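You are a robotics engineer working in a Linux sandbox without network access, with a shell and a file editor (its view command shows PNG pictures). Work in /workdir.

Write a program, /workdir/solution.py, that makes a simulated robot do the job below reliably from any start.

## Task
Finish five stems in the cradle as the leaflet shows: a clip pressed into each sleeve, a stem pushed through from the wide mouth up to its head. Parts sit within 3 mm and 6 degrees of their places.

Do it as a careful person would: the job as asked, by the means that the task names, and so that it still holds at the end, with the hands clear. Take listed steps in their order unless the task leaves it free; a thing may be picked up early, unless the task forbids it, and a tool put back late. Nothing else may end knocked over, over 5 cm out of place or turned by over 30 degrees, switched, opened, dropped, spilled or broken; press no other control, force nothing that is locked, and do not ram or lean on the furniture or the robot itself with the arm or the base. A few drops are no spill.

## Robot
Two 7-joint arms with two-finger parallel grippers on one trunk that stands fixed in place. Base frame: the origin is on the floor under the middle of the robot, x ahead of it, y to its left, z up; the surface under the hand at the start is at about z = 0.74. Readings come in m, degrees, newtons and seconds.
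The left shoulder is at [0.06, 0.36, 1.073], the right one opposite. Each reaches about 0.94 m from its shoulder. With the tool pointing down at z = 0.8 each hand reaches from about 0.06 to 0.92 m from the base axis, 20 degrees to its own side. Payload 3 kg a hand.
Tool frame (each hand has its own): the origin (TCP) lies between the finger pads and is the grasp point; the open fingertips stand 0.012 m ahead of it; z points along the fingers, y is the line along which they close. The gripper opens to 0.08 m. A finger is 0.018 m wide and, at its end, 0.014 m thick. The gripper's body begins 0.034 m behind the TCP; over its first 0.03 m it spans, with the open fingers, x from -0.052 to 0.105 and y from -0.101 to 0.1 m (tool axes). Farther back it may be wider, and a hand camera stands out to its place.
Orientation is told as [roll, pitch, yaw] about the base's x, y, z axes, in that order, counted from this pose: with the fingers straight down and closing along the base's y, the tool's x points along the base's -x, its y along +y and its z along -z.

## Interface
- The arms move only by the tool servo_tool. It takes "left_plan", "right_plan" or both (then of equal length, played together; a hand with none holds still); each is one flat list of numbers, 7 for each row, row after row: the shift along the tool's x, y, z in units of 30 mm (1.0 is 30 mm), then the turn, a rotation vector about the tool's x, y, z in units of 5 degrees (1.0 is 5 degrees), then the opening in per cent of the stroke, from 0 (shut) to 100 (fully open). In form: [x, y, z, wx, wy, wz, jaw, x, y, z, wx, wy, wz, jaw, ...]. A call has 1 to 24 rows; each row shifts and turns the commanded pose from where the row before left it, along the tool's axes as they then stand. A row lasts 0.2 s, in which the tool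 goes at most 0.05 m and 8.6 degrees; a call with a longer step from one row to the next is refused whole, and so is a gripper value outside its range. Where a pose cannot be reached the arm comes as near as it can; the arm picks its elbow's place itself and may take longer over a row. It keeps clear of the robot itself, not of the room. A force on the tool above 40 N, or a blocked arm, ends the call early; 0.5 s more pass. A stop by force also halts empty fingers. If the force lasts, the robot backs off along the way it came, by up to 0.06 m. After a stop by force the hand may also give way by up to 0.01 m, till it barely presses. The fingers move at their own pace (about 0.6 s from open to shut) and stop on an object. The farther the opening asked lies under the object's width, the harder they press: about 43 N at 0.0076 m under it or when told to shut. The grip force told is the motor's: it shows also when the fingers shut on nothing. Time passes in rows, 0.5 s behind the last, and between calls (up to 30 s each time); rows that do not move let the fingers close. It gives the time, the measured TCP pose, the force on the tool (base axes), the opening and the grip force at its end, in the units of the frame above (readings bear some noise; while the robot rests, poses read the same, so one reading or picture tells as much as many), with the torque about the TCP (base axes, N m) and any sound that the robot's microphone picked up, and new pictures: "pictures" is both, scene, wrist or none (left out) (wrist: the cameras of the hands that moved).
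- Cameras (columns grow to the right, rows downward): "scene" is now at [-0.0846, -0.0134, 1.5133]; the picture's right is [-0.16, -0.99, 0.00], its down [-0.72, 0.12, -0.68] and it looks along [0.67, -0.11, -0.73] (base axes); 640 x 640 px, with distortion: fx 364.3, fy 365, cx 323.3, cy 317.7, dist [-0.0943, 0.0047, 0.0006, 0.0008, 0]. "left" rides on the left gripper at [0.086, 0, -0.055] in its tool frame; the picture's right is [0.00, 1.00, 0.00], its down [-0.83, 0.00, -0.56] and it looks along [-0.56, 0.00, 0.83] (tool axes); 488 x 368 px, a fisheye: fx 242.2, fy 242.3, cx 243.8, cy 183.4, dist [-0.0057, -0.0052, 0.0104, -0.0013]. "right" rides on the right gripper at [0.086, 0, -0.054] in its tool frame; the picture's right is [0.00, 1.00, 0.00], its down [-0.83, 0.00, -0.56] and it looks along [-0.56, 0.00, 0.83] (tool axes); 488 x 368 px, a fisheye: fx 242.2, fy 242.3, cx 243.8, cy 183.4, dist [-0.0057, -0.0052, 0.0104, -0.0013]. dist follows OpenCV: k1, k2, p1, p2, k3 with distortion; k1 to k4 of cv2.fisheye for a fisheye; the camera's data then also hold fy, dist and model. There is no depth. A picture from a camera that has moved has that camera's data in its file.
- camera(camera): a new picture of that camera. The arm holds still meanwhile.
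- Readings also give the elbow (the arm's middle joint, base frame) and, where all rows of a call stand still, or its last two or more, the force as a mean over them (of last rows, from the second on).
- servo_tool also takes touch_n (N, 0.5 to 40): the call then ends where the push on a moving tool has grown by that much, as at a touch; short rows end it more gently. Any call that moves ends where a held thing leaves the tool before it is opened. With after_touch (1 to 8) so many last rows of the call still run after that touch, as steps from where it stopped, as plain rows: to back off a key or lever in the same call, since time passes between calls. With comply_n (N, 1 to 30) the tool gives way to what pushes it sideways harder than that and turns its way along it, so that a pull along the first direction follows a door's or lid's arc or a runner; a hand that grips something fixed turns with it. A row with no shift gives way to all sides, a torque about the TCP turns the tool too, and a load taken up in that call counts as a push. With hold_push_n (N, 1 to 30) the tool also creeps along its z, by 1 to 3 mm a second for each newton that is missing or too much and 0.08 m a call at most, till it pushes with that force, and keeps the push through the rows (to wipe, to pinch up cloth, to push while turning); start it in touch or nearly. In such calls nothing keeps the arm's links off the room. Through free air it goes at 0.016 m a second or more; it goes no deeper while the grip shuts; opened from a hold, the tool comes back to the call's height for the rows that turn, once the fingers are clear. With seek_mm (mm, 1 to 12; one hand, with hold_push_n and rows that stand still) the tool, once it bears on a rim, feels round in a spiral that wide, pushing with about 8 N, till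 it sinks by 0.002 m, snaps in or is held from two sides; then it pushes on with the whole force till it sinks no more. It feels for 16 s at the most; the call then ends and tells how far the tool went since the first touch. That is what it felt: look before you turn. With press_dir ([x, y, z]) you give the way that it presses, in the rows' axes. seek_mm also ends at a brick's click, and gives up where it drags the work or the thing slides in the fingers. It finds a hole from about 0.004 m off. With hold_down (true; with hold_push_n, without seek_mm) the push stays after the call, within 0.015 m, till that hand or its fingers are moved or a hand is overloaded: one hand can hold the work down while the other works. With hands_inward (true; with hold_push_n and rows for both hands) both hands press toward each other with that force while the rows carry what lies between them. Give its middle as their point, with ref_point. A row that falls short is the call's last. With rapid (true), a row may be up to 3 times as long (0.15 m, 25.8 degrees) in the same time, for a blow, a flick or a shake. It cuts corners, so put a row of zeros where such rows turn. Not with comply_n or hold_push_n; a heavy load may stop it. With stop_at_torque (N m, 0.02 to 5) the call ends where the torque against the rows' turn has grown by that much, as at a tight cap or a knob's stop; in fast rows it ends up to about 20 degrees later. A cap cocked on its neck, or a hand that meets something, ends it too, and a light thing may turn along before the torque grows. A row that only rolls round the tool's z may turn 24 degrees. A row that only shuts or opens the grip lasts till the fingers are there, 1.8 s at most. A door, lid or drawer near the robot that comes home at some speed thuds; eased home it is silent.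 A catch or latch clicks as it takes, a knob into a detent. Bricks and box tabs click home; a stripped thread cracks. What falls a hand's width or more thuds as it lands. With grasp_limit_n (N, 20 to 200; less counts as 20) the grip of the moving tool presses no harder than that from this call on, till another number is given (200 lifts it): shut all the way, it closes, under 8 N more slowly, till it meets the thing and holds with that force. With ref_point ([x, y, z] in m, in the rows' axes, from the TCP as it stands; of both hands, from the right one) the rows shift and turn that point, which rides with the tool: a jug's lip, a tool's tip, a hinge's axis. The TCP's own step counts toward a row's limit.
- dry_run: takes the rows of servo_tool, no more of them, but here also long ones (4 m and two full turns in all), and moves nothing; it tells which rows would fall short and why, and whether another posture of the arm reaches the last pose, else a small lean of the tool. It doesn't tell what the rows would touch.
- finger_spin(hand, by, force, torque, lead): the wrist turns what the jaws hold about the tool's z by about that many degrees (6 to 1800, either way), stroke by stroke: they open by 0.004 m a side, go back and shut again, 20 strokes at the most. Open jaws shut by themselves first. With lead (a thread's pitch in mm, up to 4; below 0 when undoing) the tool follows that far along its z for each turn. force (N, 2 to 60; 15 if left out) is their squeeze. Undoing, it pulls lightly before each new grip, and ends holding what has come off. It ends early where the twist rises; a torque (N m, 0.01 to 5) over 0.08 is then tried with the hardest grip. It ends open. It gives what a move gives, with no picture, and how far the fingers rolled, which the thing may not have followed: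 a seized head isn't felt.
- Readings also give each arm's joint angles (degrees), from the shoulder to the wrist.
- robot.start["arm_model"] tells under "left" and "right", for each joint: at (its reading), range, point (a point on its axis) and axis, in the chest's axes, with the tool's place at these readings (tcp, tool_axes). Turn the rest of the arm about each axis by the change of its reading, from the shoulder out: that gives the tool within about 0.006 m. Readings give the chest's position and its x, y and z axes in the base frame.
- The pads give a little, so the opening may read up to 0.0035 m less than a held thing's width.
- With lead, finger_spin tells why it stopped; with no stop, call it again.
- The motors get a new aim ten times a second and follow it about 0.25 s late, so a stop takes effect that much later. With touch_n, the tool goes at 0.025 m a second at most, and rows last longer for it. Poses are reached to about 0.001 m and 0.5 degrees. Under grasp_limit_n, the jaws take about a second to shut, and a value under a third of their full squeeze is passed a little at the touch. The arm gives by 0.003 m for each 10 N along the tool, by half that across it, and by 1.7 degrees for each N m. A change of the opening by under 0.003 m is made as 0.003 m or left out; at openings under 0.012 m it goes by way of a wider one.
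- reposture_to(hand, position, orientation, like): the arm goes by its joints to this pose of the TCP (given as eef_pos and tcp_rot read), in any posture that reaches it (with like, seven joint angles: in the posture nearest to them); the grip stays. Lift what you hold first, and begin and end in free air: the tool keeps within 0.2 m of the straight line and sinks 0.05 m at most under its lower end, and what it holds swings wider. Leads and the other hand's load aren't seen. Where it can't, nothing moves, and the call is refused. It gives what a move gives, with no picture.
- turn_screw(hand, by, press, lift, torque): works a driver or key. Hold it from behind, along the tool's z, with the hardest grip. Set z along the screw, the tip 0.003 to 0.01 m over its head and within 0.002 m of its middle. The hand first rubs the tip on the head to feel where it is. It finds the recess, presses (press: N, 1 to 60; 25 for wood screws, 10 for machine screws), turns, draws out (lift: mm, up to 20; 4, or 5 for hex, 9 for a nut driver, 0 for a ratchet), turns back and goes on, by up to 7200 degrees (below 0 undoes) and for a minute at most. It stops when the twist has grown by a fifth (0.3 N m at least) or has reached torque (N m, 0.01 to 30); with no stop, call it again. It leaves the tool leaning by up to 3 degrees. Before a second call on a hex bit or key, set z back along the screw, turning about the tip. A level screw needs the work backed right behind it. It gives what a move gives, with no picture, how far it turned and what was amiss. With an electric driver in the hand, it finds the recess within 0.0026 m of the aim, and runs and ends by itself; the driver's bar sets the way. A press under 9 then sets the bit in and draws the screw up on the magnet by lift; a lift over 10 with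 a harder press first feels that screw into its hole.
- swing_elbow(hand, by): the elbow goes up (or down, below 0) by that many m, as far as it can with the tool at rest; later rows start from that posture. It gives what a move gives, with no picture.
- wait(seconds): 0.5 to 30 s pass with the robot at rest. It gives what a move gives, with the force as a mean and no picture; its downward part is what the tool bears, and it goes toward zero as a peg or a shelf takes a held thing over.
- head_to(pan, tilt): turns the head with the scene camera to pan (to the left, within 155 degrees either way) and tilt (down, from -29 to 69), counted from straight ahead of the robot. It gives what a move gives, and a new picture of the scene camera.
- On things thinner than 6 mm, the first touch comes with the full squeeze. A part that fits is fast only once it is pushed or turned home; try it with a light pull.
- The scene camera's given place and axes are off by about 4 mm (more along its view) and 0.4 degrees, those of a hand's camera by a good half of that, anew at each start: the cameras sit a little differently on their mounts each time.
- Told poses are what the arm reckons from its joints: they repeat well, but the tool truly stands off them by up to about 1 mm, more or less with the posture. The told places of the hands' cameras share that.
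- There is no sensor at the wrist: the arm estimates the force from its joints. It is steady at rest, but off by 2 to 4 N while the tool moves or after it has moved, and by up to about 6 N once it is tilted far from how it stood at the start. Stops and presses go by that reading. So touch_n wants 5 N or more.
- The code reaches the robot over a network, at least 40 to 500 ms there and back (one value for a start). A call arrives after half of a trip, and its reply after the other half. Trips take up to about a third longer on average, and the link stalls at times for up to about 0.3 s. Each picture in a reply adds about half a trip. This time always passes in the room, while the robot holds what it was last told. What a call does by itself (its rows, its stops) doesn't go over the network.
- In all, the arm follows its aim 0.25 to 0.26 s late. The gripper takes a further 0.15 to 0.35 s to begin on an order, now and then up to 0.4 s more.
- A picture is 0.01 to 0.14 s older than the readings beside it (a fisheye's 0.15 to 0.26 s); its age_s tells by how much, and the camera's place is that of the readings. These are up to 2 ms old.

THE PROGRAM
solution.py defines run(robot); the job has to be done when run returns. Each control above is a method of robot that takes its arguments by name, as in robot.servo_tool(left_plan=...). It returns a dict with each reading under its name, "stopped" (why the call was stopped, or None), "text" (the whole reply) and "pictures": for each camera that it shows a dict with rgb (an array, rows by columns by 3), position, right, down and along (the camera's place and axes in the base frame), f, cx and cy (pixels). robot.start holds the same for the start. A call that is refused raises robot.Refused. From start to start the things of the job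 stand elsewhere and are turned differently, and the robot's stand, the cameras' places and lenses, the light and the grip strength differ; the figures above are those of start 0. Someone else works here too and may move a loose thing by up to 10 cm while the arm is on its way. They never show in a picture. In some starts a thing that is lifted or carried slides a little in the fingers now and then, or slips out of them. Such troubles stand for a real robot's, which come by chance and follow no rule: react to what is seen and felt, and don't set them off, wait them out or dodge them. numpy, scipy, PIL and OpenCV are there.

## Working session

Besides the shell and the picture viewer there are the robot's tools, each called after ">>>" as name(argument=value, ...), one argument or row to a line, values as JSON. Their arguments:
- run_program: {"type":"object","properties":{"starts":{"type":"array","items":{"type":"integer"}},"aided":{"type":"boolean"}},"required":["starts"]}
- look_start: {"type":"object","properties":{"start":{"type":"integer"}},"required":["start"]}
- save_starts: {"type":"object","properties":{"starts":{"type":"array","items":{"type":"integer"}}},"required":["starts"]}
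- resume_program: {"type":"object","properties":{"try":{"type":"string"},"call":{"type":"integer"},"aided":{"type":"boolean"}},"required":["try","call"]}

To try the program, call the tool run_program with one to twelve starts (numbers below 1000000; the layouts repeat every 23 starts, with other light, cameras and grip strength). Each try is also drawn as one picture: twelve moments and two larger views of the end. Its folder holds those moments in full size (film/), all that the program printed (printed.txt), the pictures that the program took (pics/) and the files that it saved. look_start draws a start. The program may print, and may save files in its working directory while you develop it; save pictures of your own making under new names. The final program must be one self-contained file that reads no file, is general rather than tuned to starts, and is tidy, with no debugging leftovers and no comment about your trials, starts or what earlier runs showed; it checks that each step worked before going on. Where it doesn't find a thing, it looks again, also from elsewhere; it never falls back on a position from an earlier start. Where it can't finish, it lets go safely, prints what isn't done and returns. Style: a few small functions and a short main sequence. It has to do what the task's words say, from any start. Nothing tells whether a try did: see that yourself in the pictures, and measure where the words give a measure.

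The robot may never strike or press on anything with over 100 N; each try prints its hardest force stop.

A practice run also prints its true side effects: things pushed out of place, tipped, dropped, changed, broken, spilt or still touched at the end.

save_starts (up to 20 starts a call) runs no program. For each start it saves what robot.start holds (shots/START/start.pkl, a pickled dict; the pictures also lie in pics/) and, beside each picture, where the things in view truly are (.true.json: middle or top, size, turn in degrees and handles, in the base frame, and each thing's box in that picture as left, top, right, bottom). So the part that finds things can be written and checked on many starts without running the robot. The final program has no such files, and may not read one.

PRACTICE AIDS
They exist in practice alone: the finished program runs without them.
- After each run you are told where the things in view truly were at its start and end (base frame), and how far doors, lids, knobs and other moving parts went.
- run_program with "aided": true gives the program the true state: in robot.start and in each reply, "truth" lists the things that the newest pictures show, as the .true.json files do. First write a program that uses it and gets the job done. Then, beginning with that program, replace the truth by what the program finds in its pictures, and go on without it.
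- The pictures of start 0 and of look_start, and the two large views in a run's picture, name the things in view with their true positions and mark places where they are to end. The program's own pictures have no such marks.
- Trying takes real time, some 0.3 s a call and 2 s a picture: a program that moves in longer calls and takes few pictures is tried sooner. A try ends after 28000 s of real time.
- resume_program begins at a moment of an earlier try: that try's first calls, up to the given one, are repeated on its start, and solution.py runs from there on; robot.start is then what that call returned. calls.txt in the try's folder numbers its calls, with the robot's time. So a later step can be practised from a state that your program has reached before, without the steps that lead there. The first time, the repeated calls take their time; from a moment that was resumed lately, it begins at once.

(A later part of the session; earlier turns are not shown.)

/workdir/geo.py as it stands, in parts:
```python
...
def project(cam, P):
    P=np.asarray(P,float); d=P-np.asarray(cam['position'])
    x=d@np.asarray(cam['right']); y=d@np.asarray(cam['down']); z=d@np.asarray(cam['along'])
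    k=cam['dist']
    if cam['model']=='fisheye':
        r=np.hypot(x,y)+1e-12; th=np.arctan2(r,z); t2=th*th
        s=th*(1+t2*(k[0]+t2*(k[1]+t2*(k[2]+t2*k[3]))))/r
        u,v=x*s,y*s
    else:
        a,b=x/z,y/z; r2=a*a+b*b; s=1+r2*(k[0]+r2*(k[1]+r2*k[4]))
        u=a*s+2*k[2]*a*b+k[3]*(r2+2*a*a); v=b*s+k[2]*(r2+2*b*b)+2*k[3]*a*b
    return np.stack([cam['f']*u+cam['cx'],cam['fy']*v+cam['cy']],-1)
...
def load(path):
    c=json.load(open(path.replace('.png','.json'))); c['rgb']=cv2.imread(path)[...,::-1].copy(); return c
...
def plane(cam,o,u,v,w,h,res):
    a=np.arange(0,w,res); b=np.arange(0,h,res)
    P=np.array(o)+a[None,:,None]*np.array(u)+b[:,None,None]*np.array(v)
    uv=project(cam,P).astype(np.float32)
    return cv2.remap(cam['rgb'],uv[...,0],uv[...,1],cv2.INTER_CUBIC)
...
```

View /workdir/tmp/a.png

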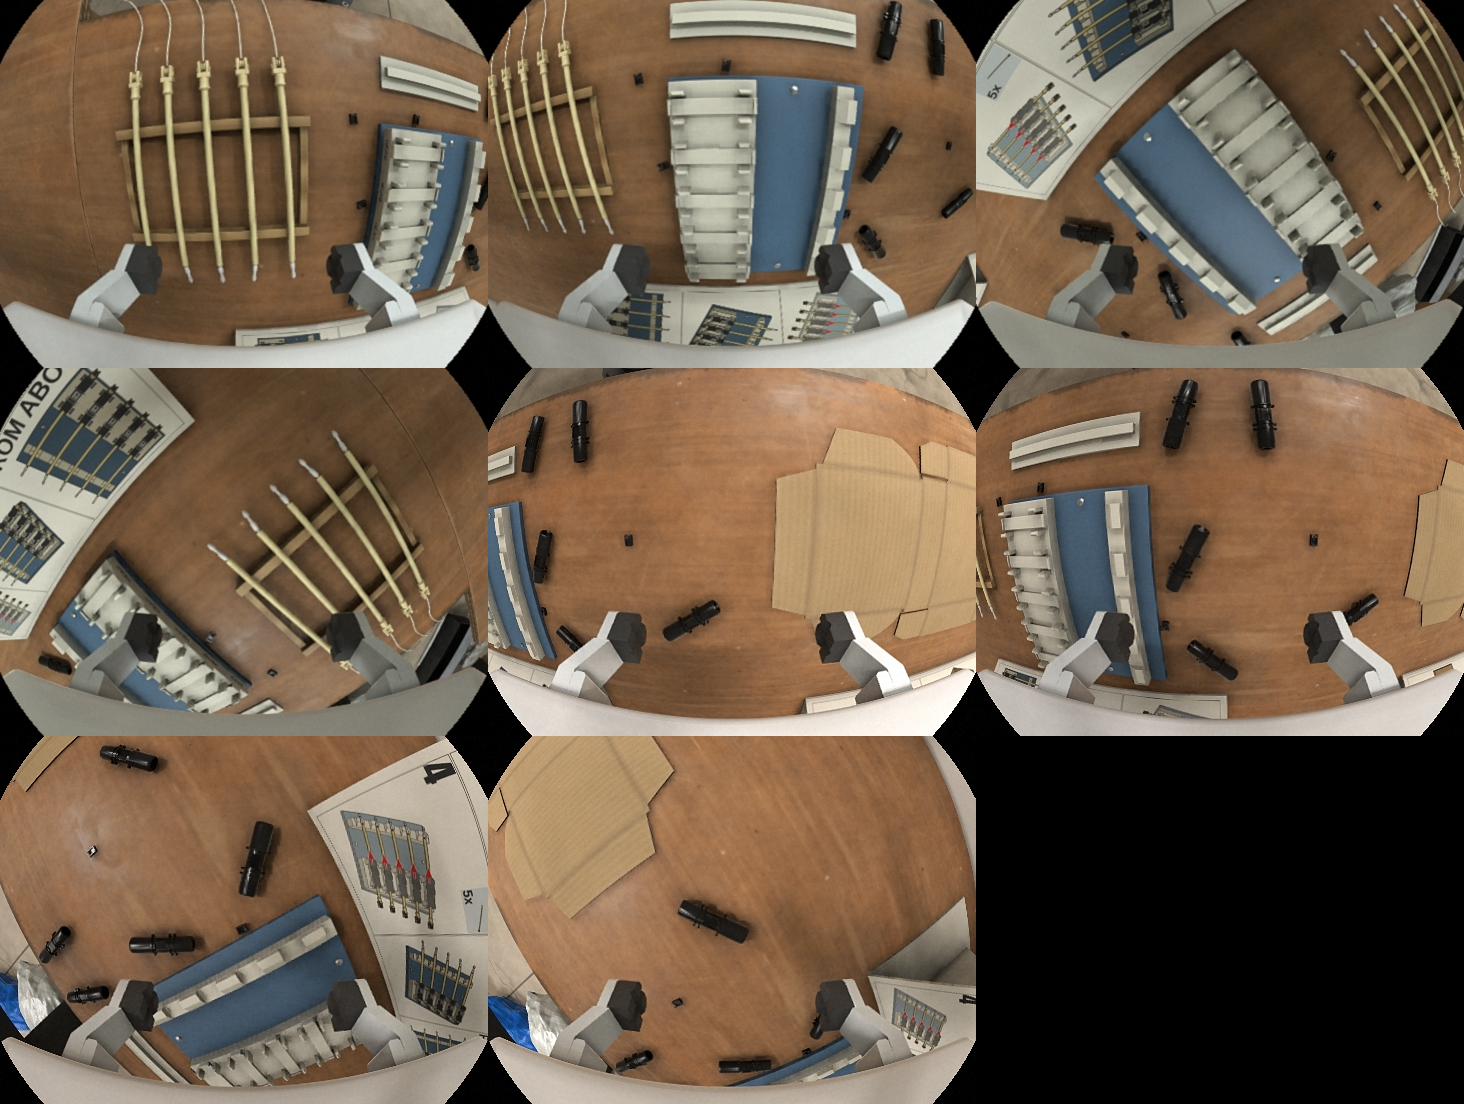

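>>> run_program(
  starts=[12,13,14,15,16,17,18,19,20,21,22],
  aided=true,
)

```text
start 12: the program ran to its end; ended at 54 s after 32 calls; force stops 0; side effects: none; picture: runs/019_start12/film.png
truly, at the start (base frame, m): bare sleeve middle [0.68, 0.217, 0.748], turned -18.0 degrees; bare stem middle [0.72, -0.197, 0.755], turned -17.0 degrees; bare sleeve middle [0.79, 0.237, 0.748], turned 11.0 degrees; bare stem middle [0.708, -0.231, 0.755], turned -19.0 degrees; bare sleeve middle [0.817, 0.33, 0.748], turned -77.0 degrees; bare stem middle [0.696, -0.265, 0.755], turned -20.0 degrees; bare sleeve middle [0.804, 0.164, 0.748], turned 16.0 degrees; bare stem middle [0.684, -0.298, 0.755], turned -21.0 degrees; bare sleeve middle [0.88, 0.195, 0.748], turned 118.0 degrees; bare stem middle [0.671, -0.332, 0.755], turned -23.0 degrees; roller clip middle [0.706, 0.16, 0.742], turned 77.0 degrees; roller clip middle [0.627, 0.003, 0.742], turned 89.0 degrees; roller clip middle [0.588, 0.215, 0.742], turned -64.0 degrees; tied white cord middle [0.537, -0.219, 0.74]; tied white cord middle [0.549, -0.187, 0.744]; tied white cord middle [0.528, -0.251, 0.733]
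truly, at the end (base frame, m): bare sleeve middle [0.68, 0.217, 0.748], turned -18.0 degrees; bare stem middle [0.72, -0.197, 0.755], turned -17.0 degrees; bare sleeve middle [0.79, 0.237, 0.748], turned 11.0 degrees; bare stem middle [0.708, -0.231, 0.755], turned -19.0 degrees; bare sleeve middle [0.817, 0.33, 0.748], turned -77.0 degrees; bare stem middle [0.696, -0.265, 0.755], turned -20.0 degrees; bare sleeve middle [0.804, 0.164, 0.748], turned 16.0 degrees; bare stem middle [0.684, -0.298, 0.755], turned -21.0 degrees; bare sleeve middle [0.88, 0.195, 0.748], turned 118.0 degrees; bare stem middle [0.671, -0.332, 0.755], turned -23.0 degrees; roller clip middle [0.772, 0.116, 0.742], turned -100.0 degrees; roller clip middle [0.706, 0.16, 0.742], turned 77.0 degrees; roller clip middle [0.627, 0.003, 0.742], turned 89.0 degrees; roller clip middle [0.588, 0.215, 0.742], turned -64.0 degrees; roller clip middle [0.865, -0.179, 0.742], turned 37.0 degrees; clip bar middle [0.602, 0.039, 0.746], turned -113.0 degrees
truly, parts that move: white tip turns from 0 (shut) to 90 (open) degrees: 4 at the start, 4 to 4 on the way, 4 at the end; white tip turns from 0 (shut) to 90 (open) degrees: 4 at the start, 4 to 4 on the way, 4 at the end; white tip turns from 0 (shut) to 90 (open) degrees: -7 at the start, -7 to -7 on the way, -7 at the end; white tip turns from 0 (shut) to 90 (open) degrees: 3 at the start, 3 to 3 on the way, 3 at the end; flat brown box right lid wing turns from 90 (shut) to 0 (open) degrees: 0 at the start, 0 to 0 on the way, 0 at the end; flat brown box right back ear turns from 90 (shut) to 0 (open) degrees: 0 at the start, 0 to 0 on the way, 0 at the end; flat brown box lid flap turns from 90 (shut) to 0 (open) degrees: 0 at the start, 0 to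 0 on the way, 0 at the end; flat brown box lid turns from 90 (shut) to 0 (open) degrees: 0 at the start, 0 to 0 on the way, 0 at the end

start 13: the program ran to its end; ended at 45 s after 32 calls; force stops 0; side effects: none; picture: runs/019_start13/film.png
truly, at the start (base frame, m): bare sleeve middle [0.606, 0.25, 0.748], turned 10.0 degrees; bare stem middle [0.814, -0.148, 0.755], turned 2.0 degrees; bare sleeve middle [0.729, 0.238, 0.748], turned -99.0 degrees; bare stem middle [0.814, -0.184, 0.755], turned 0.0 degrees; bare sleeve middle [0.695, 0.317, 0.748], turned -165.0 degrees; bare stem middle [0.813, -0.219, 0.755], turned -1.0 degrees; bare sleeve middle [0.84, 0.34, 0.748], turned 110.0 degrees; bare stem middle [0.813, -0.255, 0.755], turned -2.0 degrees; bare sleeve middle [0.578, 0.333, 0.748], turned 138.0 degrees; bare stem middle [0.812, -0.291, 0.755], turned -4.0 degrees; clip bar middle [0.597, 0.083, 0.746], turned -90.0 degrees; tied white cord middle [0.646, -0.264, 0.744]; tied white cord middle [0.648, -0.229, 0.745]; tied white cord middle [0.645, -0.296, 0.744]; tied white cord middle [0.649, -0.194, 0.745]; tied white cord middle [0.651, -0.162, 0.745]
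truly, at the end (base frame, m): bare sleeve middle [0.606, 0.25, 0.748], turned 10.0 degrees; bare stem middle [0.814, -0.148, 0.755], turned 2.0 degrees; bare sleeve middle [0.729, 0.238, 0.748], turned -99.0 degrees; bare stem middle [0.814, -0.184, 0.755], turned 0.0 degrees; bare sleeve middle [0.695, 0.317, 0.748], turned -165.0 degrees; bare stem middle [0.813, -0.219, 0.755], turned -1.0 degrees; bare sleeve middle [0.84, 0.34, 0.748], turned 110.0 degrees; bare stem middle [0.813, -0.255, 0.755], turned -2.0 degrees; bare sleeve middle [0.578, 0.333, 0.748], turned 138.0 degrees; bare stem middle [0.812, -0.291, 0.755], turned -4.0 degrees; roller clip middle [0.833, -0.04, 0.742], turned 73.0 degrees; roller clip middle [0.755, -0.076, 0.742], turned -167.0 degrees; roller clip middle [0.676, -0.104, 0.742], turned 139.0 degrees; clip bar middle [0.597, 0.083, 0.746], turned -90.0 degrees; red washer middle [0.695, -0.615, 0.743], turned -90.0 degrees; stem leaflet middle [1.023, 0.109, 0.873], turned -89.0 degrees
truly, parts that move: flat brown box right lid wing turns from 90 (shut) to 0 (open) degrees: 0 at the start, 0 to 0 on the way, 0 at the end; flat brown box lid flap turns from 90 (shut) to 0 (open) degrees: 0 at the start, 0 to 0 on the way, 0 at the end; flat brown box lid turns from 90 (shut) to 0 (open) degrees: 0 at the start, 0 to 0 on the way, 0 at the end; flat brown box right back ear turns from 90 (shut) to 0 (open) degrees: 0 at the start, 0 to 0 on the way, 0 at the end; white tip turns from 0 (shut) to 90 (open) degrees: 4 at the start, 4 to 4 on the way, 4 at the end; white tip turns from 0 (shut) to 90 (open) degrees: 3 at the start, 3 to 3 on the way, 3 at the end; white tip turns from 0 (shut) to 90 (open) degrees: -7 at the start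, -7 to -7 on the way, -7 at the end

start 14: the program ran to its end; ended at 48 s after 32 calls; force stops 0; side effects: none; picture: runs/019_start14/film.png
truly, at the start (base frame, m): bare sleeve middle [0.636, 0.308, 0.748], turned -83.0 degrees; bare stem middle [0.797, -0.199, 0.755], turned -2.0 degrees; bare sleeve middle [0.802, 0.303, 0.748], turned -13.0 degrees; bare stem middle [0.794, -0.234, 0.755], turned -4.0 degrees; bare sleeve middle [0.776, 0.23, 0.748], turned -167.0 degrees; bare stem middle [0.791, -0.27, 0.755], turned -5.0 degrees; bare sleeve middle [0.562, 0.282, 0.748], turned 43.0 degrees; bare stem middle [0.787, -0.306, 0.755], turned -6.0 degrees; bare sleeve middle [0.874, 0.226, 0.748], turned -143.0 degrees; bare stem middle [0.784, -0.341, 0.755], turned -8.0 degrees; tied white cord middle [0.633, -0.199, 0.745]; tied white cord middle [0.629, -0.231, 0.745]; tied white cord middle [0.625, -0.266, 0.745]; tied white cord middle [0.621, -0.301, 0.744]; tied white cord middle [0.617, -0.333, 0.744]; clip bar middle [0.597, 0.033, 0.746], turned -90.0 degrees
truly, at the end (base frame, m): bare sleeve middle [0.636, 0.308, 0.748], turned -83.0 degrees; bare stem middle [0.797, -0.199, 0.755], turned -2.0 degrees; bare sleeve middle [0.802, 0.303, 0.748], turned -13.0 degrees; bare stem middle [0.794, -0.234, 0.755], turned -4.0 degrees; bare sleeve middle [0.776, 0.23, 0.748], turned -167.0 degrees; bare stem middle [0.791, -0.27, 0.755], turned -5.0 degrees; bare sleeve middle [0.562, 0.282, 0.748], turned 43.0 degrees; bare stem middle [0.787, -0.306, 0.755], turned -6.0 degrees; bare sleeve middle [0.874, 0.226, 0.748], turned -143.0 degrees; bare stem middle [0.784, -0.341, 0.755], turned -8.0 degrees;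 roller clip middle [0.755, -0.12, 0.742], turned 81.0 degrees; roller clip middle [0.575, 0.193, 0.742], turned -110.0 degrees; roller clip middle [0.698, -0.119, 0.742], turned 25.0 degrees; roller clip middle [0.624, 0.051, 0.742], turned -169.0 degrees; roller clip middle [0.88, -0.092, 0.742], turned -69.0 degrees; clip bar middle [0.597, 0.033, 0.746], turned -90.0 degrees
truly, parts that move: flat brown box right lid wing turns from 90 (shut) to 0 (open) degrees: 0 at the start, 0 to 0 on the way, 0 at the end; flat brown box lid flap turns from 90 (shut) to 0 (open) degrees: 0 at the start, 0 to 0 on the way, 0 at the end; flat brown box right back ear turns from 90 (shut) to 0 (open) degrees: 0 at the start, 0 to 0 on the way, 0 at the end; flat brown box lid turns from 90 (shut) to 0 (open) degrees: 0 at the start, 0 to 0 on the way, 0 at the end; white tip turns from 0 (shut) to 90 (open) degrees: 4 at the start, 4 to 4 on the way, 4 at the end; white tip turns from 0 (shut) to 90 (open) degrees: 4 at the start, 4 to 4 on the way, 4 at the end; white tip turns from 0 (shut) to 90 (open) degrees: -7 at the start, -7 to -7 on the way, -7 at the end; white tip turns from 0 (shut) to 90 (open) degrees: 3 at the start, 3 to 3 on the way, 3 at the end

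start 15: the program ran to its end; ended at 53 s after 32 calls; force stops 0; side effects: none; picture: runs/019_start15/film.png
truly, at the start (base frame, m): bare sleeve middle [0.592, 0.403, 0.748], turned -137.0 degrees; bare stem middle [0.844, -0.102, 0.755], turned 4.0 degrees; bare sleeve middle [0.851, 0.349, 0.748], turned 78.0 degrees; bare stem middle [0.844, -0.138, 0.755], turned 2.0 degrees; bare sleeve middle [0.583, 0.29, 0.748], turned 33.0 degrees; bare stem middle [0.845, -0.174, 0.755], turned 1.0 degrees; bare sleeve middle [0.699, 0.315, 0.748], turned -174.0 degrees; bare stem middle [0.845, -0.21, 0.755], turned 0.0 degrees; bare sleeve middle [0.724, 0.43, 0.748], turned 88.0 degrees; bare stem middle [0.845, -0.246, 0.755], turned -2.0 degrees; tied white cord middle [0.68, -0.152, 0.745]; tied white cord middle [0.681, -0.12, 0.745]; tied white cord middle [0.679, -0.187, 0.745]; tied white cord middle [0.679, -0.222, 0.744]; tied white cord middle [0.679, -0.255, 0.744]; clip bar middle [0.597, 0.133, 0.746], turned -90.0 degrees
truly, at the end (base frame, m): bare sleeve middle [0.592, 0.403, 0.748], turned -137.0 degrees; bare stem middle [0.844, -0.102, 0.755], turned 4.0 degrees; bare sleeve middle [0.851, 0.349, 0.748], turned 78.0 degrees; bare stem middle [0.844, -0.138, 0.755], turned 2.0 degrees; bare sleeve middle [0.583, 0.29, 0.748], turned 33.0 degrees; bare stem middle [0.845, -0.174, 0.755], turned 1.0 degrees; bare sleeve middle [0.699, 0.315, 0.748], turned -174.0 degrees; bare stem middle [0.845, -0.21, 0.755], turned 0.0 degrees; bare sleeve middle [0.724, 0.43, 0.748], turned 88.0 degrees; bare stem middle [0.845, -0.246, 0.755], turned -2.0 degrees; roller clip middle [0.674, -0.022, 0.742], turned -29.0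 degrees; roller clip middle [0.737, -0.006, 0.742], turned -124.0 degrees; roller clip middle [0.764, 0.297, 0.742], turned 163.0 degrees; flat brown box lid flap middle [0.715, 0.562, 0.741], turned to 0.0 degrees (shut 90.0, open 0.0); flat brown box lid middle [0.715, 0.653, 0.741], turned to 0.0 degrees (shut 90.0, open 0.0); flat brown box right lid wing middle [0.615, 0.65, 0.741], turned to 0.0 degrees (shut 90.0, open 0.0)
truly, parts that move: flat brown box right lid wing turns from 90 (shut) to 0 (open) degrees: 0 at the start, 0 to 0 on the way, 0 at the end; flat brown box lid flap turns from 90 (shut) to 0 (open) degrees: 0 at the start, 0 to 0 on the way, 0 at the end; flat brown box lid turns from 90 (shut) to 0 (open) degrees: 0 at the start, 0 to 0 on the way, 0 at the end

start 16: the program ran to its end; ended at 61 s after 32 calls; force stops 0; side effects: none; picture: runs/019_start16/film.png
truly, at the start (base frame, m): bare sleeve middle [0.668, 0.295, 0.748], turned -68.0 degrees; bare stem middle [0.829, -0.14, 0.755], turned -2.0 degrees; bare sleeve middle [0.817, 0.376, 0.748], turned -1.0 degrees; bare stem middle [0.826, -0.176, 0.755], turned -4.0 degrees; bare sleeve middle [0.678, 0.411, 0.748], turned 59.0 degrees; bare stem middle [0.823, -0.212, 0.755], turned -5.0 degrees; bare sleeve middle [0.868, 0.275, 0.748], turned -95.0 degrees; bare stem middle [0.82, -0.248, 0.755], turned -6.0 degrees; bare sleeve middle [0.564, 0.292, 0.748], turned -92.0 degrees; bare stem middle [0.817, -0.283, 0.755], turned -8.0 degrees; roller clip middle [0.562, 0.2, 0.742], turned -92.0 degrees; tied white cord middle [0.661, -0.175, 0.745]; tied white cord middle [0.657, -0.21, 0.745]; tied white cord middle [0.665, -0.143,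 0.745]; clip bar middle [0.597, 0.083, 0.746], turned -90.0 degrees; tied white cord middle [0.654, -0.245, 0.744]
truly, at the end (base frame, m): bare sleeve middle [0.668, 0.295, 0.748], turned -68.0 degrees; bare stem middle [0.829, -0.14, 0.755], turned -2.0 degrees; bare sleeve middle [0.817, 0.376, 0.748], turned -1.0 degrees; bare stem middle [0.826, -0.176, 0.755], turned -4.0 degrees; bare sleeve middle [0.678, 0.411, 0.748], turned 59.0 degrees; bare stem middle [0.823, -0.212, 0.755], turned -5.0 degrees; bare sleeve middle [0.868, 0.275, 0.748], turned -95.0 degrees; bare stem middle [0.82, -0.248, 0.755], turned -6.0 degrees; bare sleeve middle [0.564, 0.292, 0.748], turned -92.0 degrees; bare stem middle [0.817, -0.283, 0.755], turned -8.0 degrees; roller clip middle [0.562, 0.2, 0.742], turned -92.0 degrees; roller clip middle [0.735, -0.099, 0.742], turned -132.0 degrees; roller clip middle [0.8, -0.063, 0.742], turned 106.0 degrees; roller clip middle [0.614, 0.226, 0.742], turned -68.0 degrees; roller clip middle [0.693, -0.083, 0.742], turned -27.0 degrees; clip bar middle [0.597, 0.083, 0.746], turned -90.0 degrees
truly, parts that move: flat brown box right lid wing turns from 90 (shut) to 0 (open) degrees: 0 at the start, 0 to 0 on the way, 0 at the end; flat brown box lid flap turns from 90 (shut) to 0 (open) degrees: 0 at the start, 0 to 0 on the way, 0 at the end; flat brown box lid turns from 90 (shut) to 0 (open) degrees: 0 at the start, 0 to 0 on the way, 0 at the end; flat brown box right back ear turns from 90 (shut) to 0 (open) degrees: 0 at the start, 0 to 0 on the way, 0 at the end; white tip turns from 0 (shut) to 90 (open) degrees: 4 at the start, 3 to 4 on the way, 3 at the end; flat brown box left lid wing turns from 90 (shut) to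 0 (open) degrees: 0 at the start, 0 to 0 on the way, 0 at the end

start 17: the program ran to its end; ended at 46 s after 32 calls; force stops 0; side effects: none; picture: runs/019_start17/film.png
truly, at the start (base frame, m): bare sleeve middle [0.847, 0.317, 0.748], turned -169.0 degrees; bare stem middle [0.777, -0.137, 0.755], turned -7.0 degrees; bare sleeve middle [0.856, 0.215, 0.748], turned 14.0 degrees; bare stem middle [0.77, -0.173, 0.755], turned -9.0 degrees; bare sleeve middle [0.656, 0.387, 0.748], turned 111.0 degrees; bare stem middle [0.764, -0.208, 0.755], turned -10.0 degrees; bare sleeve middle [0.7, 0.254, 0.748], turned -92.0 degrees; bare stem middle [0.758, -0.243, 0.755], turned -11.0 degrees; bare sleeve middle [0.598, 0.241, 0.748], turned 150.0 degrees; bare stem middle [0.751, -0.278, 0.755], turned -13.0 degrees; roller clip middle [0.639, 0.188, 0.742], turned -9.0 degrees; clip bar middle [0.597, 0.083, 0.746], turned -90.0 degrees; tied white cord middle [0.599, -0.19, 0.745]; tied white cord middle [0.592, -0.224, 0.744]; tied white cord middle [0.606, -0.155, 0.745]; tied white cord middle [0.586, -0.256, 0.744]
truly, at the end (base frame, m): bare sleeve middle [0.847, 0.317, 0.748], turned -169.0 degrees; bare stem middle [0.777, -0.137, 0.755], turned -7.0 degrees; bare sleeve middle [0.856, 0.215, 0.748], turned 14.0 degrees; bare stem middle [0.77, -0.173, 0.755], turned -9.0 degrees; bare sleeve middle [0.656, 0.387, 0.748], turned 111.0 degrees; bare stem middle [0.764, -0.208, 0.755], turned -10.0 degrees; bare sleeve middle [0.7, 0.254, 0.748], turned -92.0 degrees; bare stem middle [0.758, -0.243, 0.755], turned -11.0 degrees; bare sleeve middle [0.598, 0.241, 0.748], turned 150.0 degrees; bare stem middle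 [0.751, -0.278, 0.755], turned -13.0 degrees; roller clip middle [0.756, 0.323, 0.742], turned 87.0 degrees; roller clip middle [0.686, 0.131, 0.75], turned -124.0 degrees; roller clip middle [0.639, 0.188, 0.742], turned -9.0 degrees; roller clip middle [0.737, 0.108, 0.75], turned 24.0 degrees; roller clip middle [0.666, -0.074, 0.742], turned -44.0 degrees; clip bar middle [0.597, 0.083, 0.746], turned -90.0 degrees
truly, parts that move: flat brown box right lid wing turns from 90 (shut) to 0 (open) degrees: 0 at the start, 0 to 0 on the way, 0 at the end; flat brown box lid flap turns from 90 (shut) to 0 (open) degrees: 0 at the start, 0 to 0 on the way, 0 at the end; flat brown box lid turns from 90 (shut) to 0 (open) degrees: 0 at the start, 0 to 0 on the way, 0 at the end; flat brown box right back ear turns from 90 (shut) to 0 (open) degrees: 0 at the start, 0 to 0 on the way, 0 at the end; white tip turns from 0 (shut) to 90 (open) degrees: 4 at the start, 3 to 4 on the way, 3 at the end; white tip turns from 0 (shut) to 90 (open) degrees: 4 at the start, 4 to 4 on the way, 4 at the end; white tip turns from 0 (shut) to 90 (open) degrees: -7 at the start, -7 to -7 on the way, -7 at the end; white tip turns from 0 (shut) to 90 (open) degrees: 3 at the start, 3 to 3 on the way, 3 at the end

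start 18: the program ran to its end; ended at 50 s after 32 calls; force stops 0; side effects: none; picture: runs/019_start18/film.png
truly, at the start (base frame, m): bare sleeve middle [0.807, 0.313, 0.748], turned 1.0 degrees; bare stem middle [0.828, -0.153, 0.755], turned 3.0 degrees; bare sleeve middle [0.588, 0.361, 0.748], turned 156.0 degrees; bare stem middle [0.829, -0.189, 0.755], turned 1.0 degrees; bare sleeve middle [0.888, 0.397, 0.748], turned 146.0 degrees; bare stem middle [0.829, -0.225, 0.755], turned 0.0 degrees; bare sleeve middle [0.719, 0.333, 0.748], turned -98.0 degrees; bare stem middle [0.829, -0.26, 0.755], turned -1.0 degrees; bare sleeve middle [0.848, -0.078, 0.748], turned -30.0 degrees; bare stem middle [0.83, -0.296, 0.755], turned -3.0 degrees; roller clip middle [0.555, 0.237, 0.742], turned -20.0 degrees; roller clip middle [0.636, -0.004, 0.742], turned -66.0 degrees; tied white cord middle [0.665, -0.17, 0.745]; tied white cord middle [0.664, -0.202, 0.745]; tied white cord middle [0.664, -0.237, 0.745]; tied white cord middle [0.663, -0.272, 0.744]
truly, at the end (base frame, m): bare sleeve middle [0.807, 0.313, 0.748], turned 1.0 degrees; bare stem middle [0.828, -0.153, 0.755], turned 3.0 degrees; bare sleeve middle [0.588, 0.361, 0.748], turned 156.0 degrees; bare stem middle [0.829, -0.189, 0.755], turned 1.0 degrees; bare sleeve middle [0.888, 0.397, 0.748], turned 146.0 degrees; bare stem middle [0.829, -0.225, 0.755], turned 0.0 degrees; bare sleeve middle [0.719, 0.333, 0.748], turned -98.0 degrees; bare stem middle [0.829, -0.26, 0.755], turned -1.0 degrees; bare sleeve middle [0.757, -0.045, 0.748], turned -28.0 degrees; bare stem middle [0.83, -0.296, 0.755], turned -3.0 degrees; roller clip middle [0.752, 0.076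, 0.75], turned 174.0 degrees; roller clip middle [0.555, 0.237, 0.742], turned -20.0 degrees; roller clip middle [0.786, 0.215, 0.742], turned -174.0 degrees; roller clip middle [0.636, -0.004, 0.742], turned -66.0 degrees; clip bar middle [0.597, 0.083, 0.746], turned -90.0 degrees; red washer middle [0.695, -0.615, 0.743], turned -90.0 degrees
truly, parts that move: white tip turns from 0 (shut) to 90 (open) degrees: 4 at the start, 3 to 4 on the way, 3 at the end; white tip turns from 0 (shut) to 90 (open) degrees: 4 at the start, 4 to 4 on the way, 4 at the end; white tip turns from 0 (shut) to 90 (open) degrees: -7 at the start, -7 to -7 on the way, -7 at the end; flat brown box right lid wing turns from 90 (shut) to 0 (open) degrees: 0 at the start, 0 to 0 on the way, 0 at the end; flat brown box lid flap turns from 90 (shut) to 0 (open) degrees: 0 at the start, 0 to 0 on the way, 0 at the end; flat brown box lid turns from 90 (shut) to 0 (open) degrees: 0 at the start, 0 to 0 on the way, 0 at the end; flat brown box left lid wing turns from 90 (shut) to 0 (open) degrees: 0 at the start, 0 to 0 on the way, 0 at the end

start 19: the program ran to its end; ended at 51 s after 32 calls; force stops 0; side effects: none; picture: runs/019_start19/film.png
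truly, at the start (base frame, m): bare sleeve middle [0.608, 0.345, 0.748], turned -75.0 degrees; bare stem middle [0.761, -0.146, 0.755], turned 16.0 degrees; bare sleeve middle [0.727, 0.303, 0.748], turned 70.0 degrees; bare stem middle [0.769, -0.181, 0.755], turned 14.0 degrees; bare sleeve middle [0.718, 0.407, 0.748], turned 80.0 degrees; bare stem middle [0.777, -0.216, 0.755], turned 13.0 degrees; bare sleeve middle [0.878, 0.272, 0.748], turned -5.0 degrees; bare stem middle [0.785, -0.251, 0.755], turned 12.0 degrees; bare sleeve middle [0.614, 0.241, 0.748], turned -110.0 degrees; bare stem middle [0.793, -0.286, 0.755], turned 10.0 degrees; roller clip middle [0.635, -0.031, 0.742], turned 42.0 degrees; flat brown box right back ear middle [0.604, 0.7, 0.741], turned to 0.0 degrees (shut 90.0, open 0.0); flat brown box right side middle [0.604, 0.8, 0.741], turned to 0.0 degrees (shut 90.0, open 0.0); flat brown box right front ear middle [0.604, 0.902, 0.741], turned to -0.0 degrees (shut 90.0, open 0.0); flat brown box right lid wing middle [0.614, 0.601, 0.741], turned to 0.0 degrees (shut 90.0, open 0.0); tied white cord middle [0.605, -0.198, 0.745]
truly, at the end (base frame, m): bare sleeve middle [0.608, 0.345, 0.748], turned -75.0 degrees; bare stem middle [0.761, -0.146, 0.755], turned 16.0 degrees; bare sleeve middle [0.727, 0.303, 0.748], turned 70.0 degrees; bare stem middle [0.769, -0.181, 0.755], turned 14.0 degrees; bare sleeve middle [0.718, 0.407, 0.748], turned 80.0 degrees; bare stem middle [0.777, -0.216, 0.755], turned 13.0 degrees; bare sleeve middle [0.878, 0.272, 0.748], turned -5.0 degrees; bare stem middle [0.785, -0.251, 0.755], turned 12.0 degrees; bare sleeve middle [0.614, 0.241, 0.748], turned -110.0 degrees; bare stem middle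 [0.793, -0.286, 0.755], turned 10.0 degrees; roller clip middle [0.743, -0.041, 0.742], turned -173.0 degrees; roller clip middle [0.78, 0.254, 0.742], turned -134.0 degrees; roller clip middle [0.723, 0.235, 0.742], turned 34.0 degrees; roller clip middle [0.792, 0.216, 0.742], turned -148.0 degrees; clip bar middle [0.597, 0.083, 0.746], turned -90.0 degrees; tied white cord middle [0.632, -0.33, 0.744]
truly, parts that move: flat brown box right back ear turns from 90 (shut) to 0 (open) degrees: 0 at the start, 0 to 0 on the way, 0 at the end; flat brown box right side turns from 90 (shut) to 0 (open) degrees: 0 at the start, 0 to 0 on the way, 0 at the end; flat brown box right front ear turns from 90 (shut) to 0 (open) degrees: -0 at the start, -0 to -0 on the way, -0 at the end; flat brown box right lid wing turns from 90 (shut) to 0 (open) degrees: 0 at the start, 0 to 0 on the way, 0 at the end; flat brown box lid flap turns from 90 (shut) to 0 (open) degrees: 0 at the start, 0 to 0 on the way, 0 at the end; flat brown box lid turns from 90 (shut) to 0 (open) degrees: 0 at the start, 0 to 0 on the way, 0 at the end; white tip turns from 0 (shut) to 90 (open) degrees: 4 at the start, 4 to 4 on the way, 4 at the end; white tip turns from 0 (shut) to 90 (open) degrees: -7 at the start, -7 to -7 on the way, -7 at the end

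start 20: the program ran to its end; ended at 48 s after 32 calls; force stops 0; side effects: none; picture: runs/019_start20/film.png
truly, at the start (base frame, m): bare sleeve middle [0.589, 0.33, 0.748], turned 29.0 degrees; bare stem middle [0.775, -0.064, 0.755], turned -9.0 degrees; bare sleeve middle [0.635, 0.468, 0.748], turned 158.0 degrees; bare stem middle [0.768, -0.099, 0.755], turned -11.0 degrees; bare sleeve middle [0.818, 0.376, 0.748], turned 160.0 degrees; bare stem middle [0.76, -0.134, 0.755], turned -12.0 degrees; bare sleeve middle [0.687, 0.274, 0.748], turned 7.0 degrees; bare stem middle [0.753, -0.169, 0.755], turned -13.0 degrees; bare sleeve middle [0.793, 0.289, 0.748], turned -44.0 degrees; bare stem middle [0.746, -0.204, 0.755], turned -15.0 degrees; roller clip middle [0.561, -0.096, 0.742], turned 59.0 degrees; roller clip middle [0.582, -0.033, 0.742], turned -46.0 degrees; roller clip middle [0.612, 0.251, 0.742], turned -96.0 degrees; tied white cord middle [0.588, -0.146, 0.744]; tied white cord middle [0.596, -0.112, 0.745]; tied white cord middle [0.581, -0.177, 0.744]
truly, at the end (base frame, m): bare sleeve middle [0.589, 0.33, 0.748], turned 29.0 degrees; bare stem middle [0.775, -0.064, 0.755], turned -9.0 degrees; bare sleeve middle [0.635, 0.468, 0.748], turned 158.0 degrees; bare stem middle [0.768, -0.099, 0.755], turned -11.0 degrees; bare sleeve middle [0.818, 0.376, 0.748], turned 160.0 degrees; bare stem middle [0.76, -0.134, 0.755], turned -12.0 degrees; bare sleeve middle [0.687, 0.274, 0.748], turned 7.0 degrees; bare stem middle [0.753, -0.169, 0.755], turned -13.0 degrees; bare sleeve middle [0.793, 0.289, 0.748], turned -44.0 degrees; bare stem middle [0.746, -0.204, 0.755], turned -15.0 degrees;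 roller clip middle [0.877, 0.333, 0.742], turned -43.0 degrees; roller clip middle [0.809, 0.167, 0.75], turned -164.0 degrees; roller clip middle [0.612, 0.251, 0.742], turned -96.0 degrees; clip bar middle [0.597, 0.133, 0.746], turned -90.0 degrees; tied white cord middle [0.612, -0.047, 0.745]; tied white cord middle [0.604, -0.078, 0.745]
truly, parts that move: white tip turns from 0 (shut) to 90 (open) degrees: -5 at the start, -5 to -5 on the way, -5 at the end; white tip turns from 0 (shut) to 90 (open) degrees: 4 at the start, 4 to 4 on the way, 4 at the end; white tip turns from 0 (shut) to 90 (open) degrees: -7 at the start, -7 to -7 on the way, -7 at the end; white tip turns from 0 (shut) to 90 (open) degrees: -5 at the start, -5 to -5 on the way, -5 at the end; white tip turns from 0 (shut) to 90 (open) degrees: 8 at the start, 8 to 8 on the way, 8 at the end; white tip turns from 0 (shut) to 90 (open) degrees: 3 at the start, 3 to 3 on the way, 3 at the end; flat brown box right lid wing turns from 90 (shut) to 0 (open) degrees: 0 at the start, 0 to 0 on the way, 0 at the end; flat brown box lid flap turns from 90 (shut) to 0 (open) degrees: 0 at the start, 0 to 0 on the way, 0 at the end

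start 21: the program ran to its end; ended at 52 s after 32 calls; force stops 0; side effects: none; picture: runs/019_start21/film.png
truly, at the start (base frame, m): bare sleeve middle [0.598, 0.216, 0.748], turned -168.0 degrees; bare stem middle [0.81, -0.158, 0.755], turned 4.0 degrees; bare sleeve middle [0.774, 0.398, 0.748], turned 42.0 degrees; bare stem middle [0.81, -0.194, 0.755], turned 2.0 degrees; bare sleeve middle [0.781, 0.269, 0.748], turned 10.0 degrees; bare stem middle [0.81, -0.229, 0.755], turned 1.0 degrees; bare sleeve middle [0.723, 0.207, 0.748], turned 159.0 degrees; bare stem middle [0.811, -0.265, 0.755], turned 0.0 degrees; bare sleeve middle [0.854, 0.432, 0.748], turned 87.0 degrees; bare stem middle [0.811, -0.301, 0.755], turned -2.0 degrees; roller clip middle [0.584, 0.3, 0.742], turned 155.0 degrees; roller clip middle [0.703, 0.311, 0.742], turned -174.0 degrees; roller clip middle [0.535, 0.23, 0.742], turned -36.0 degrees; tied white cord middle [0.645, -0.242, 0.745]; tied white cord middle [0.646, -0.207, 0.745]; tied white cord middle [0.645, -0.278, 0.744]
truly, at the end (base frame, m): bare sleeve middle [0.598, 0.216, 0.748], turned -168.0 degrees; bare stem middle [0.81, -0.158, 0.755], turned 4.0 degrees; bare sleeve middle [0.774, 0.398, 0.748], turned 42.0 degrees; bare stem middle [0.81, -0.194, 0.755], turned 2.0 degrees; bare sleeve middle [0.781, 0.269, 0.748], turned 10.0 degrees; bare stem middle [0.81, -0.229, 0.755], turned 1.0 degrees; bare sleeve middle [0.723, 0.207, 0.748], turned 159.0 degrees; bare stem middle [0.811, -0.265, 0.755], turned 0.0 degrees; bare sleeve middle [0.854, 0.432, 0.748], turned 87.0 degrees; bare stem middle [0.811, -0.301, 0.755], turned -2.0 degrees; roller clip middle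 [0.584, 0.3, 0.742], turned 155.0 degrees; roller clip middle [0.695, -0.099, 0.742], turned -54.0 degrees; roller clip middle [0.779, -0.059, 0.742], turned 112.0 degrees; roller clip middle [0.703, 0.311, 0.742], turned -174.0 degrees; roller clip middle [0.535, 0.23, 0.742], turned -36.0 degrees; clip bar middle [0.597, 0.083, 0.746], turned -90.0 degrees
truly, parts that move: flat brown box right lid wing turns from 90 (shut) to 0 (open) degrees: 0 at the start, 0 to 0 on the way, 0 at the end; flat brown box lid flap turns from 90 (shut) to 0 (open) degrees: 0 at the start, 0 to 0 on the way, 0 at the end; white tip turns from 0 (shut) to 90 (open) degrees: 4 at the start, -7 to 4 on the way, -7 at the end; white tip turns from 0 (shut) to 90 (open) degrees: -7 at the start, -7 to -7 on the way, -7 at the end; white tip turns from 0 (shut) to 90 (open) degrees: 3 at the start, 3 to 3 on the way, 3 at the end; white tip turns from 0 (shut) to 90 (open) degrees: 8 at the start, 8 to 8 on the way, 8 at the end; flat brown box lid turns from 90 (shut) to 0 (open) degrees: 0 at the start, 0 to 0 on the way, 0 at the end; flat brown box left lid wing turns from 90 (shut) to 0 (open) degrees: 0 at the start, 0 to 0 on the way, 0 at the end

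start 22: the program ran to its end; ended at 49 s after 32 calls; force stops 0; side effects: none; picture: runs/019_start22/film.png
truly, at the start (base frame, m): bare sleeve middle [0.616, 0.36, 0.748], turned 116.0 degrees; bare stem middle [0.709, -0.095, 0.755], turned 14.0 degrees; bare sleeve middle [0.709, 0.422, 0.748], turned 66.0 degrees; bare stem middle [0.716, -0.13, 0.755], turned 12.0 degrees; bare sleeve middle [0.743, 0.297, 0.748], turned 172.0 degrees; bare stem middle [0.722, -0.165, 0.755], turned 11.0 degrees; bare sleeve middle [0.902, 0.451, 0.748], turned 30.0 degrees; bare stem middle [0.729, -0.201, 0.755], turned 10.0 degrees; bare sleeve middle [0.696, 0.353, 0.748], turned 174.0 degrees; bare stem middle [0.736, -0.236, 0.755], turned 8.0 degrees; tied white cord middle [0.557, -0.172, 0.744]; tied white cord middle [0.552, -0.141, 0.744]; tied white cord middle [0.562, -0.207, 0.744]; tied white cord middle [0.567, -0.242, 0.744]; tied white cord middle [0.573, -0.273, 0.744]; stem rest middle [0.736, -0.163, 0.746], turned -79.0 degrees
truly, at the end (base frame, m): bare sleeve middle [0.616, 0.36, 0.748], turned 116.0 degrees; bare stem middle [0.709, -0.095, 0.755], turned 14.0 degrees; bare sleeve middle [0.709, 0.422, 0.748], turned 66.0 degrees; bare stem middle [0.716, -0.13, 0.755], turned 12.0 degrees; bare sleeve middle [0.743, 0.297, 0.748], turned 172.0 degrees; bare stem middle [0.722, -0.165, 0.755], turned 11.0 degrees; bare sleeve middle [0.902, 0.451, 0.748], turned 30.0 degrees; bare stem middle [0.729, -0.201, 0.755], turned 10.0 degrees; bare sleeve middle [0.696, 0.353, 0.748], turned 174.0 degrees; bare stem middle [0.736, -0.236, 0.755], turned 8.0 degrees; roller clip middle [0.807, 0.328, 0.742], turned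 -129.0 degrees; roller clip middle [0.789, 0.14, 0.75], turned 45.0 degrees; roller clip middle [0.795, -0.007, 0.742], turned -32.0 degrees; clip bar middle [0.597, 0.133, 0.746], turned -90.0 degrees; red washer middle [0.695, -0.565, 0.743], turned -90.0 degrees; flat brown box lid flap middle [0.715, 0.563, 0.741], turned to 0.0 degrees (shut 90.0, open 0.0)
truly, parts that move: flat brown box right lid wing turns from 90 (shut) to 0 (open) degrees: 0 at the start, 0 to 0 on the way, 0 at the end; flat brown box lid flap turns from 90 (shut) to 0 (open) degrees: 0 at the start, 0 to 0 on the way, 0 at the end; white tip turns from 0 (shut) to 90 (open) degrees: -5 at the start, -5 to -5 on the way, -5 at the end; white tip turns from 0 (shut) to 90 (open) degrees: 8 at the start, 8 to 8 on the way, 8 at the end; white tip turns from 0 (shut) to 90 (open) degrees: 4 at the start, 4 to 4 on the way, 4 at the end; white tip turns from 0 (shut) to 90 (open) degrees: 4 at the start, 4 to 4 on the way, 4 at the end; white tip turns from 0 (shut) to 90 (open) degrees: -7 at the start, -7 to -7 on the way, -7 at the end; white tip turns from 0 (shut) to 90 (open) degrees: 3 at the start, 3 to 3 on the way, 3 at the end
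```

```bash
cd /workdir && cat > dev.py <<'E'
import pickle,glob,json,numpy as np,cv2,os
def rundir(s): return f'runs/018_start{s}' if s<12 else f'runs/019_start{s}'
def loadpic(f):
    c=json.load(open(f.replace('.png','.json'))); c['rgb']=cv2.imread(f)[...,::-1].copy(); return c
def survey(s):
    log=pickle.load(open(rundir(s)+'/log.pkl','rb'))
    fs=sorted(f for f in glob.glob(rundir(s)+'/pics/*.png') if not f.split('/')[-1].startswith('000'))
    for l,f in zip(log,fs): l['file']=f; l['pic']=loadpic(f)
    return log
def things(s):
    out={}
    for l in pickle.load(open(rundir(s)+'/log.pkl','rb')):
        for t in l['truth']:
            if 'centre' in t and 'yaw' in t: out[(t['name'],)+tuple(np.round(t['centre'],2) if t['name']!='roller clip' else t['centre'])]=t
    return list(out.values())
E
python3 - <<'E'
from dev import *
for s in range(23):
    T=things(s)
    bar=[t for t in T if t['name']=='clip bar']; 
    lf=[t for t in T if t['name']=='stem leaflet']
    print(s,'bar',[(round(t['centre'][0]*1e3),round(t['centre'][1]*1e3),t['yaw']) for t in bar][:1],'clips',[(round(t['centre'][0]*1e3),round(t['centre'][1]*1e3),round(t['centre'][2]*1e3)-742,int(t['yaw']),t['tilt']) for t in T if t['name']=='roller clip'])
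print({t['name'] for s in range(23) for t in things(s)})
print([t for t in things(13) if t['name'] in('stem leaflet','stem rest') or 'cradle' in t['name']])
E
```

```text
0 bar [(597, -17, -90.0)] clips [(708, 245, 0, -179, 0), (652, -140, 0, -170, 0), (743, -121, 0, -71, 0), (644, -55, 0, 171, 0), (805, 90, 0, -5, 0)]
1 bar [(597, 33, -90.0)] clips [(594, 156, 0, 160, 0), (629, -125, 0, 143, 0), (815, -87, 0, -88, 0), (856, 61, 8, -146, 0), (761, 129, 8, 132, 0)]
2 bar [(597, 133, -90.0)] clips [(715, 11, 0, 125, 0), (627, 9, 0, 96, 0), (834, 160, 8, -145, 0), (566, -16, 0, -7, 0), (577, 17, 0, 49, 0)]
3 bar [(597, 83, -90.0)] clips [(737, 127, 8, -12, 0), (808, 94, 8, 151, 0), (636, 210, 0, -68, 0), (555, -69, 0, -80, 0), (606, -64, 0, 149, 0)]
4 bar [(597, -17, -90.0)] clips [(592, 115, 0, -10, 0), (777, 230, 0, 60, 0), (719, 213, 0, 83, 0), (662, -6, 8, -22, 0), (644, -145, 2, 70, 14)]
5 bar [(597, 83, -90.0)] clips [(744, 259, 0, 173, 0), (644, 205, 0, -33, 0), (881, 214, 0, 41, 0), (658, 263, 0, 169, 0), (629, 289, 0, 110, 0)]
6 bar [(597, 83, -90.0)] clips [(657, 86, 8, -87, 0), (644, 291, 0, -80, 0), (881, -51, 0, 133, 0), (570, 223, 0, -121, 0), (852, 86, 8, 111, 0)]
7 bar [(597, 33, -90.0)] clips [(818, 159, 0, -18, 0), (675, 186, 0, -69, 0), (764, 234, 0, -169, 0), (555, 70, 0, 71, 0), (646, 40, 0, -132, 0)]
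8 bar [(597, -17, -90.0)] clips [(706, 7, 8, -143, 0), (786, 29, 8, -54, 0), (641, -75, 0, -52, 0), (671, -219, 0, -113, 0), (743, 2, 8, 78, 0)]
9 bar [(597, 83, -90.0)] clips [(649, 181, 0, 78, 0), (615, -46, 0, 98, 0), (717, 86, 8, 7, 0), (692, 84, 8, 83, 0), (767, 84, 8, -67, 0)]
10 bar [(597, -17, -90.0)] clips [(595, -140, 0, -33, 0), (597, 137, 0, -74, 0), (744, -141, 0, 172, 0), (783, 131, 0, -94, 0), (881, 75, 8, 177, 0)]
11 bar [(597, 83, -90.0)] clips [(746, 119, 8, -27, 0), (563, 155, 0, 100, 0), (748, -48, 0, -136, 0), (660, 249, 0, 69, 0), (648, 288, 0, -7, 0)]
12 bar [(602, 39, -113.0)] clips [(772, 116, 0, -100, 0), (706, 160, 0, 77, 0), (627, 3, 0, 89, 0), (588, 215, 0, -64, 0), (865, -179, 0, 37, 0)]
13 bar [(597, 83, -90.0)] clips [(648, -47, 0, -120, 0), (833, -40, 0, 73, 0), (755, -76, 0, -167, 0), (676, -104, 0, 139, 0), (616, -56, 0, -79, 0)]
14 bar [(597, 33, -90.0)] clips [(755, -120, 0, 81, 0), (698, -119, 0, 25, 0), (624, 51, 0, -169, 180), (575, 193, 0, -110, 0), (880, -92, 0, -69, 0)]
15 bar [(597, 133, -90.0)] clips [(674, -22, 0, -29, 0), (631, 16, 0, 64, 0), (737, -6, 0, -124, 0), (764, 297, 0, 163, 0), (893, 160, 0, 172, 0)]
16 bar [(597, 83, -90.0)] clips [(735, -99, 0, -132, 0), (800, -63, 0, 106, 0), (693, -83, 0, -27, 0), (562, 200, 0, -92, 0), (614, 226, 0, -68, 0)]
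17 bar [(597, 83, -90.0)] clips [(686, 131, 8, -124, 0), (639, 188, 0, -9, 0), (737, 108, 8, 24, 0), (666, -74, 0, -44, 0), (756, 323, 0, 87, 0)]
18 bar [(597, 83, -90.0)] clips [(636, -4, 0, -66, 180), (893, 198, 0, -113, 0), (555, 237, 0, -20, 0), (786, 215, 0, -174, 0), (752, 76, 8, 174, 0)]
19 bar [(597, 83, -90.0)] clips [(743, -41, 0, -173, 0), (780, 254, 0, -134, 0), (635, -31, 0, 42, 0), (723, 235, 0, 34, 0), (792, 216, 0, -148, 0)]
20 bar [(597, 133, -90.0)] clips [(877, 333, 0, -43, 0), (561, -96, 0, 59, 0), (809, 167, 8, -164, 0), (582, -33, 0, -46, 0), (612, 251, 0, -96, 0)]
21 bar [(597, 83, -90.0)] clips [(695, -99, 0, -54, 0), (779, -59, 0, 112, 0), (535, 230, 0, -36, 0), (584, 300, 0, 155, 0), (703, 311, 0, -174, 0)]
22 bar [(597, 133, -90.0)] clips [(634, -20, 0, 131, 0), (641, 17, 0, 129, 0), (795, -7, 0, -32, 0), (807, 328, 0, -129, 0), (789, 140, 8, 45, 0)]
{'red washer', 'bare stem', 'clip bar', 'stem leaflet', 'roller clip', 'stem rest', 'bare sleeve'}
[{'name': 'stem rest', 'centre': [0.827, -0.22, 0.746], 'size': [0.19, 0.12, 0.012], 'yaw': -91.0, 'tilt': 0, 'foot_top_z': [0.74, 0.752]}, {'name': 'stem leaflet', 'centre': [1.023, 0.109, 0.873], 'size': [0.42, 0.193, 0.265], 'yaw': -89.0, 'tilt': 0, 'foot_top_z': [0.74, 1.005]}]
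```

```bash
cd /workdir && python3 - <<'E'
from dev import *
from geo import *
tiles=[]
for s in range(23):
    for l in survey(s):
        if l['tag']!='roller clip': continue
        c=l['pic']; cl=[t for t in l['truth'] if t['name']=='roller clip']
        if not cl: continue
        t=min(cl,key=lambda t:np.hypot(t['centre'][0]-c['position'][0],t['centre'][1]-c['position'][1]))
        yaw=t['yaw']; u=np.array([np.cos(np.radians(yaw)),np.sin(np.radians(yaw)),0]); v=np.array([u[1],-u[0],0])
        ctr=np.array(t['centre']); ctr[2]+=0.002
        im=plane(c,ctr-u*.014-v*.011,u,v,.028-1e-9,.022-1e-9,.00025)
        im=np.ascontiguousarray((255*(im[...,::-1]/255.)**0.55).astype(np.uint8))
        cv2.putText(im,f"{s}"+(f" T{t['tilt']}" if t['tilt'] else ''),(1,10),0,0.35,(0,255,255),1); tiles.append(im)
print(len(tiles))
while len(tiles)%13: tiles.append(tiles[0]*0)
cv2.imwrite('tmp/a.png',np.vstack([np.hstack(tiles[i:i+13]) for i in range(0,len(tiles),13)]))
E
```

```text
115
```

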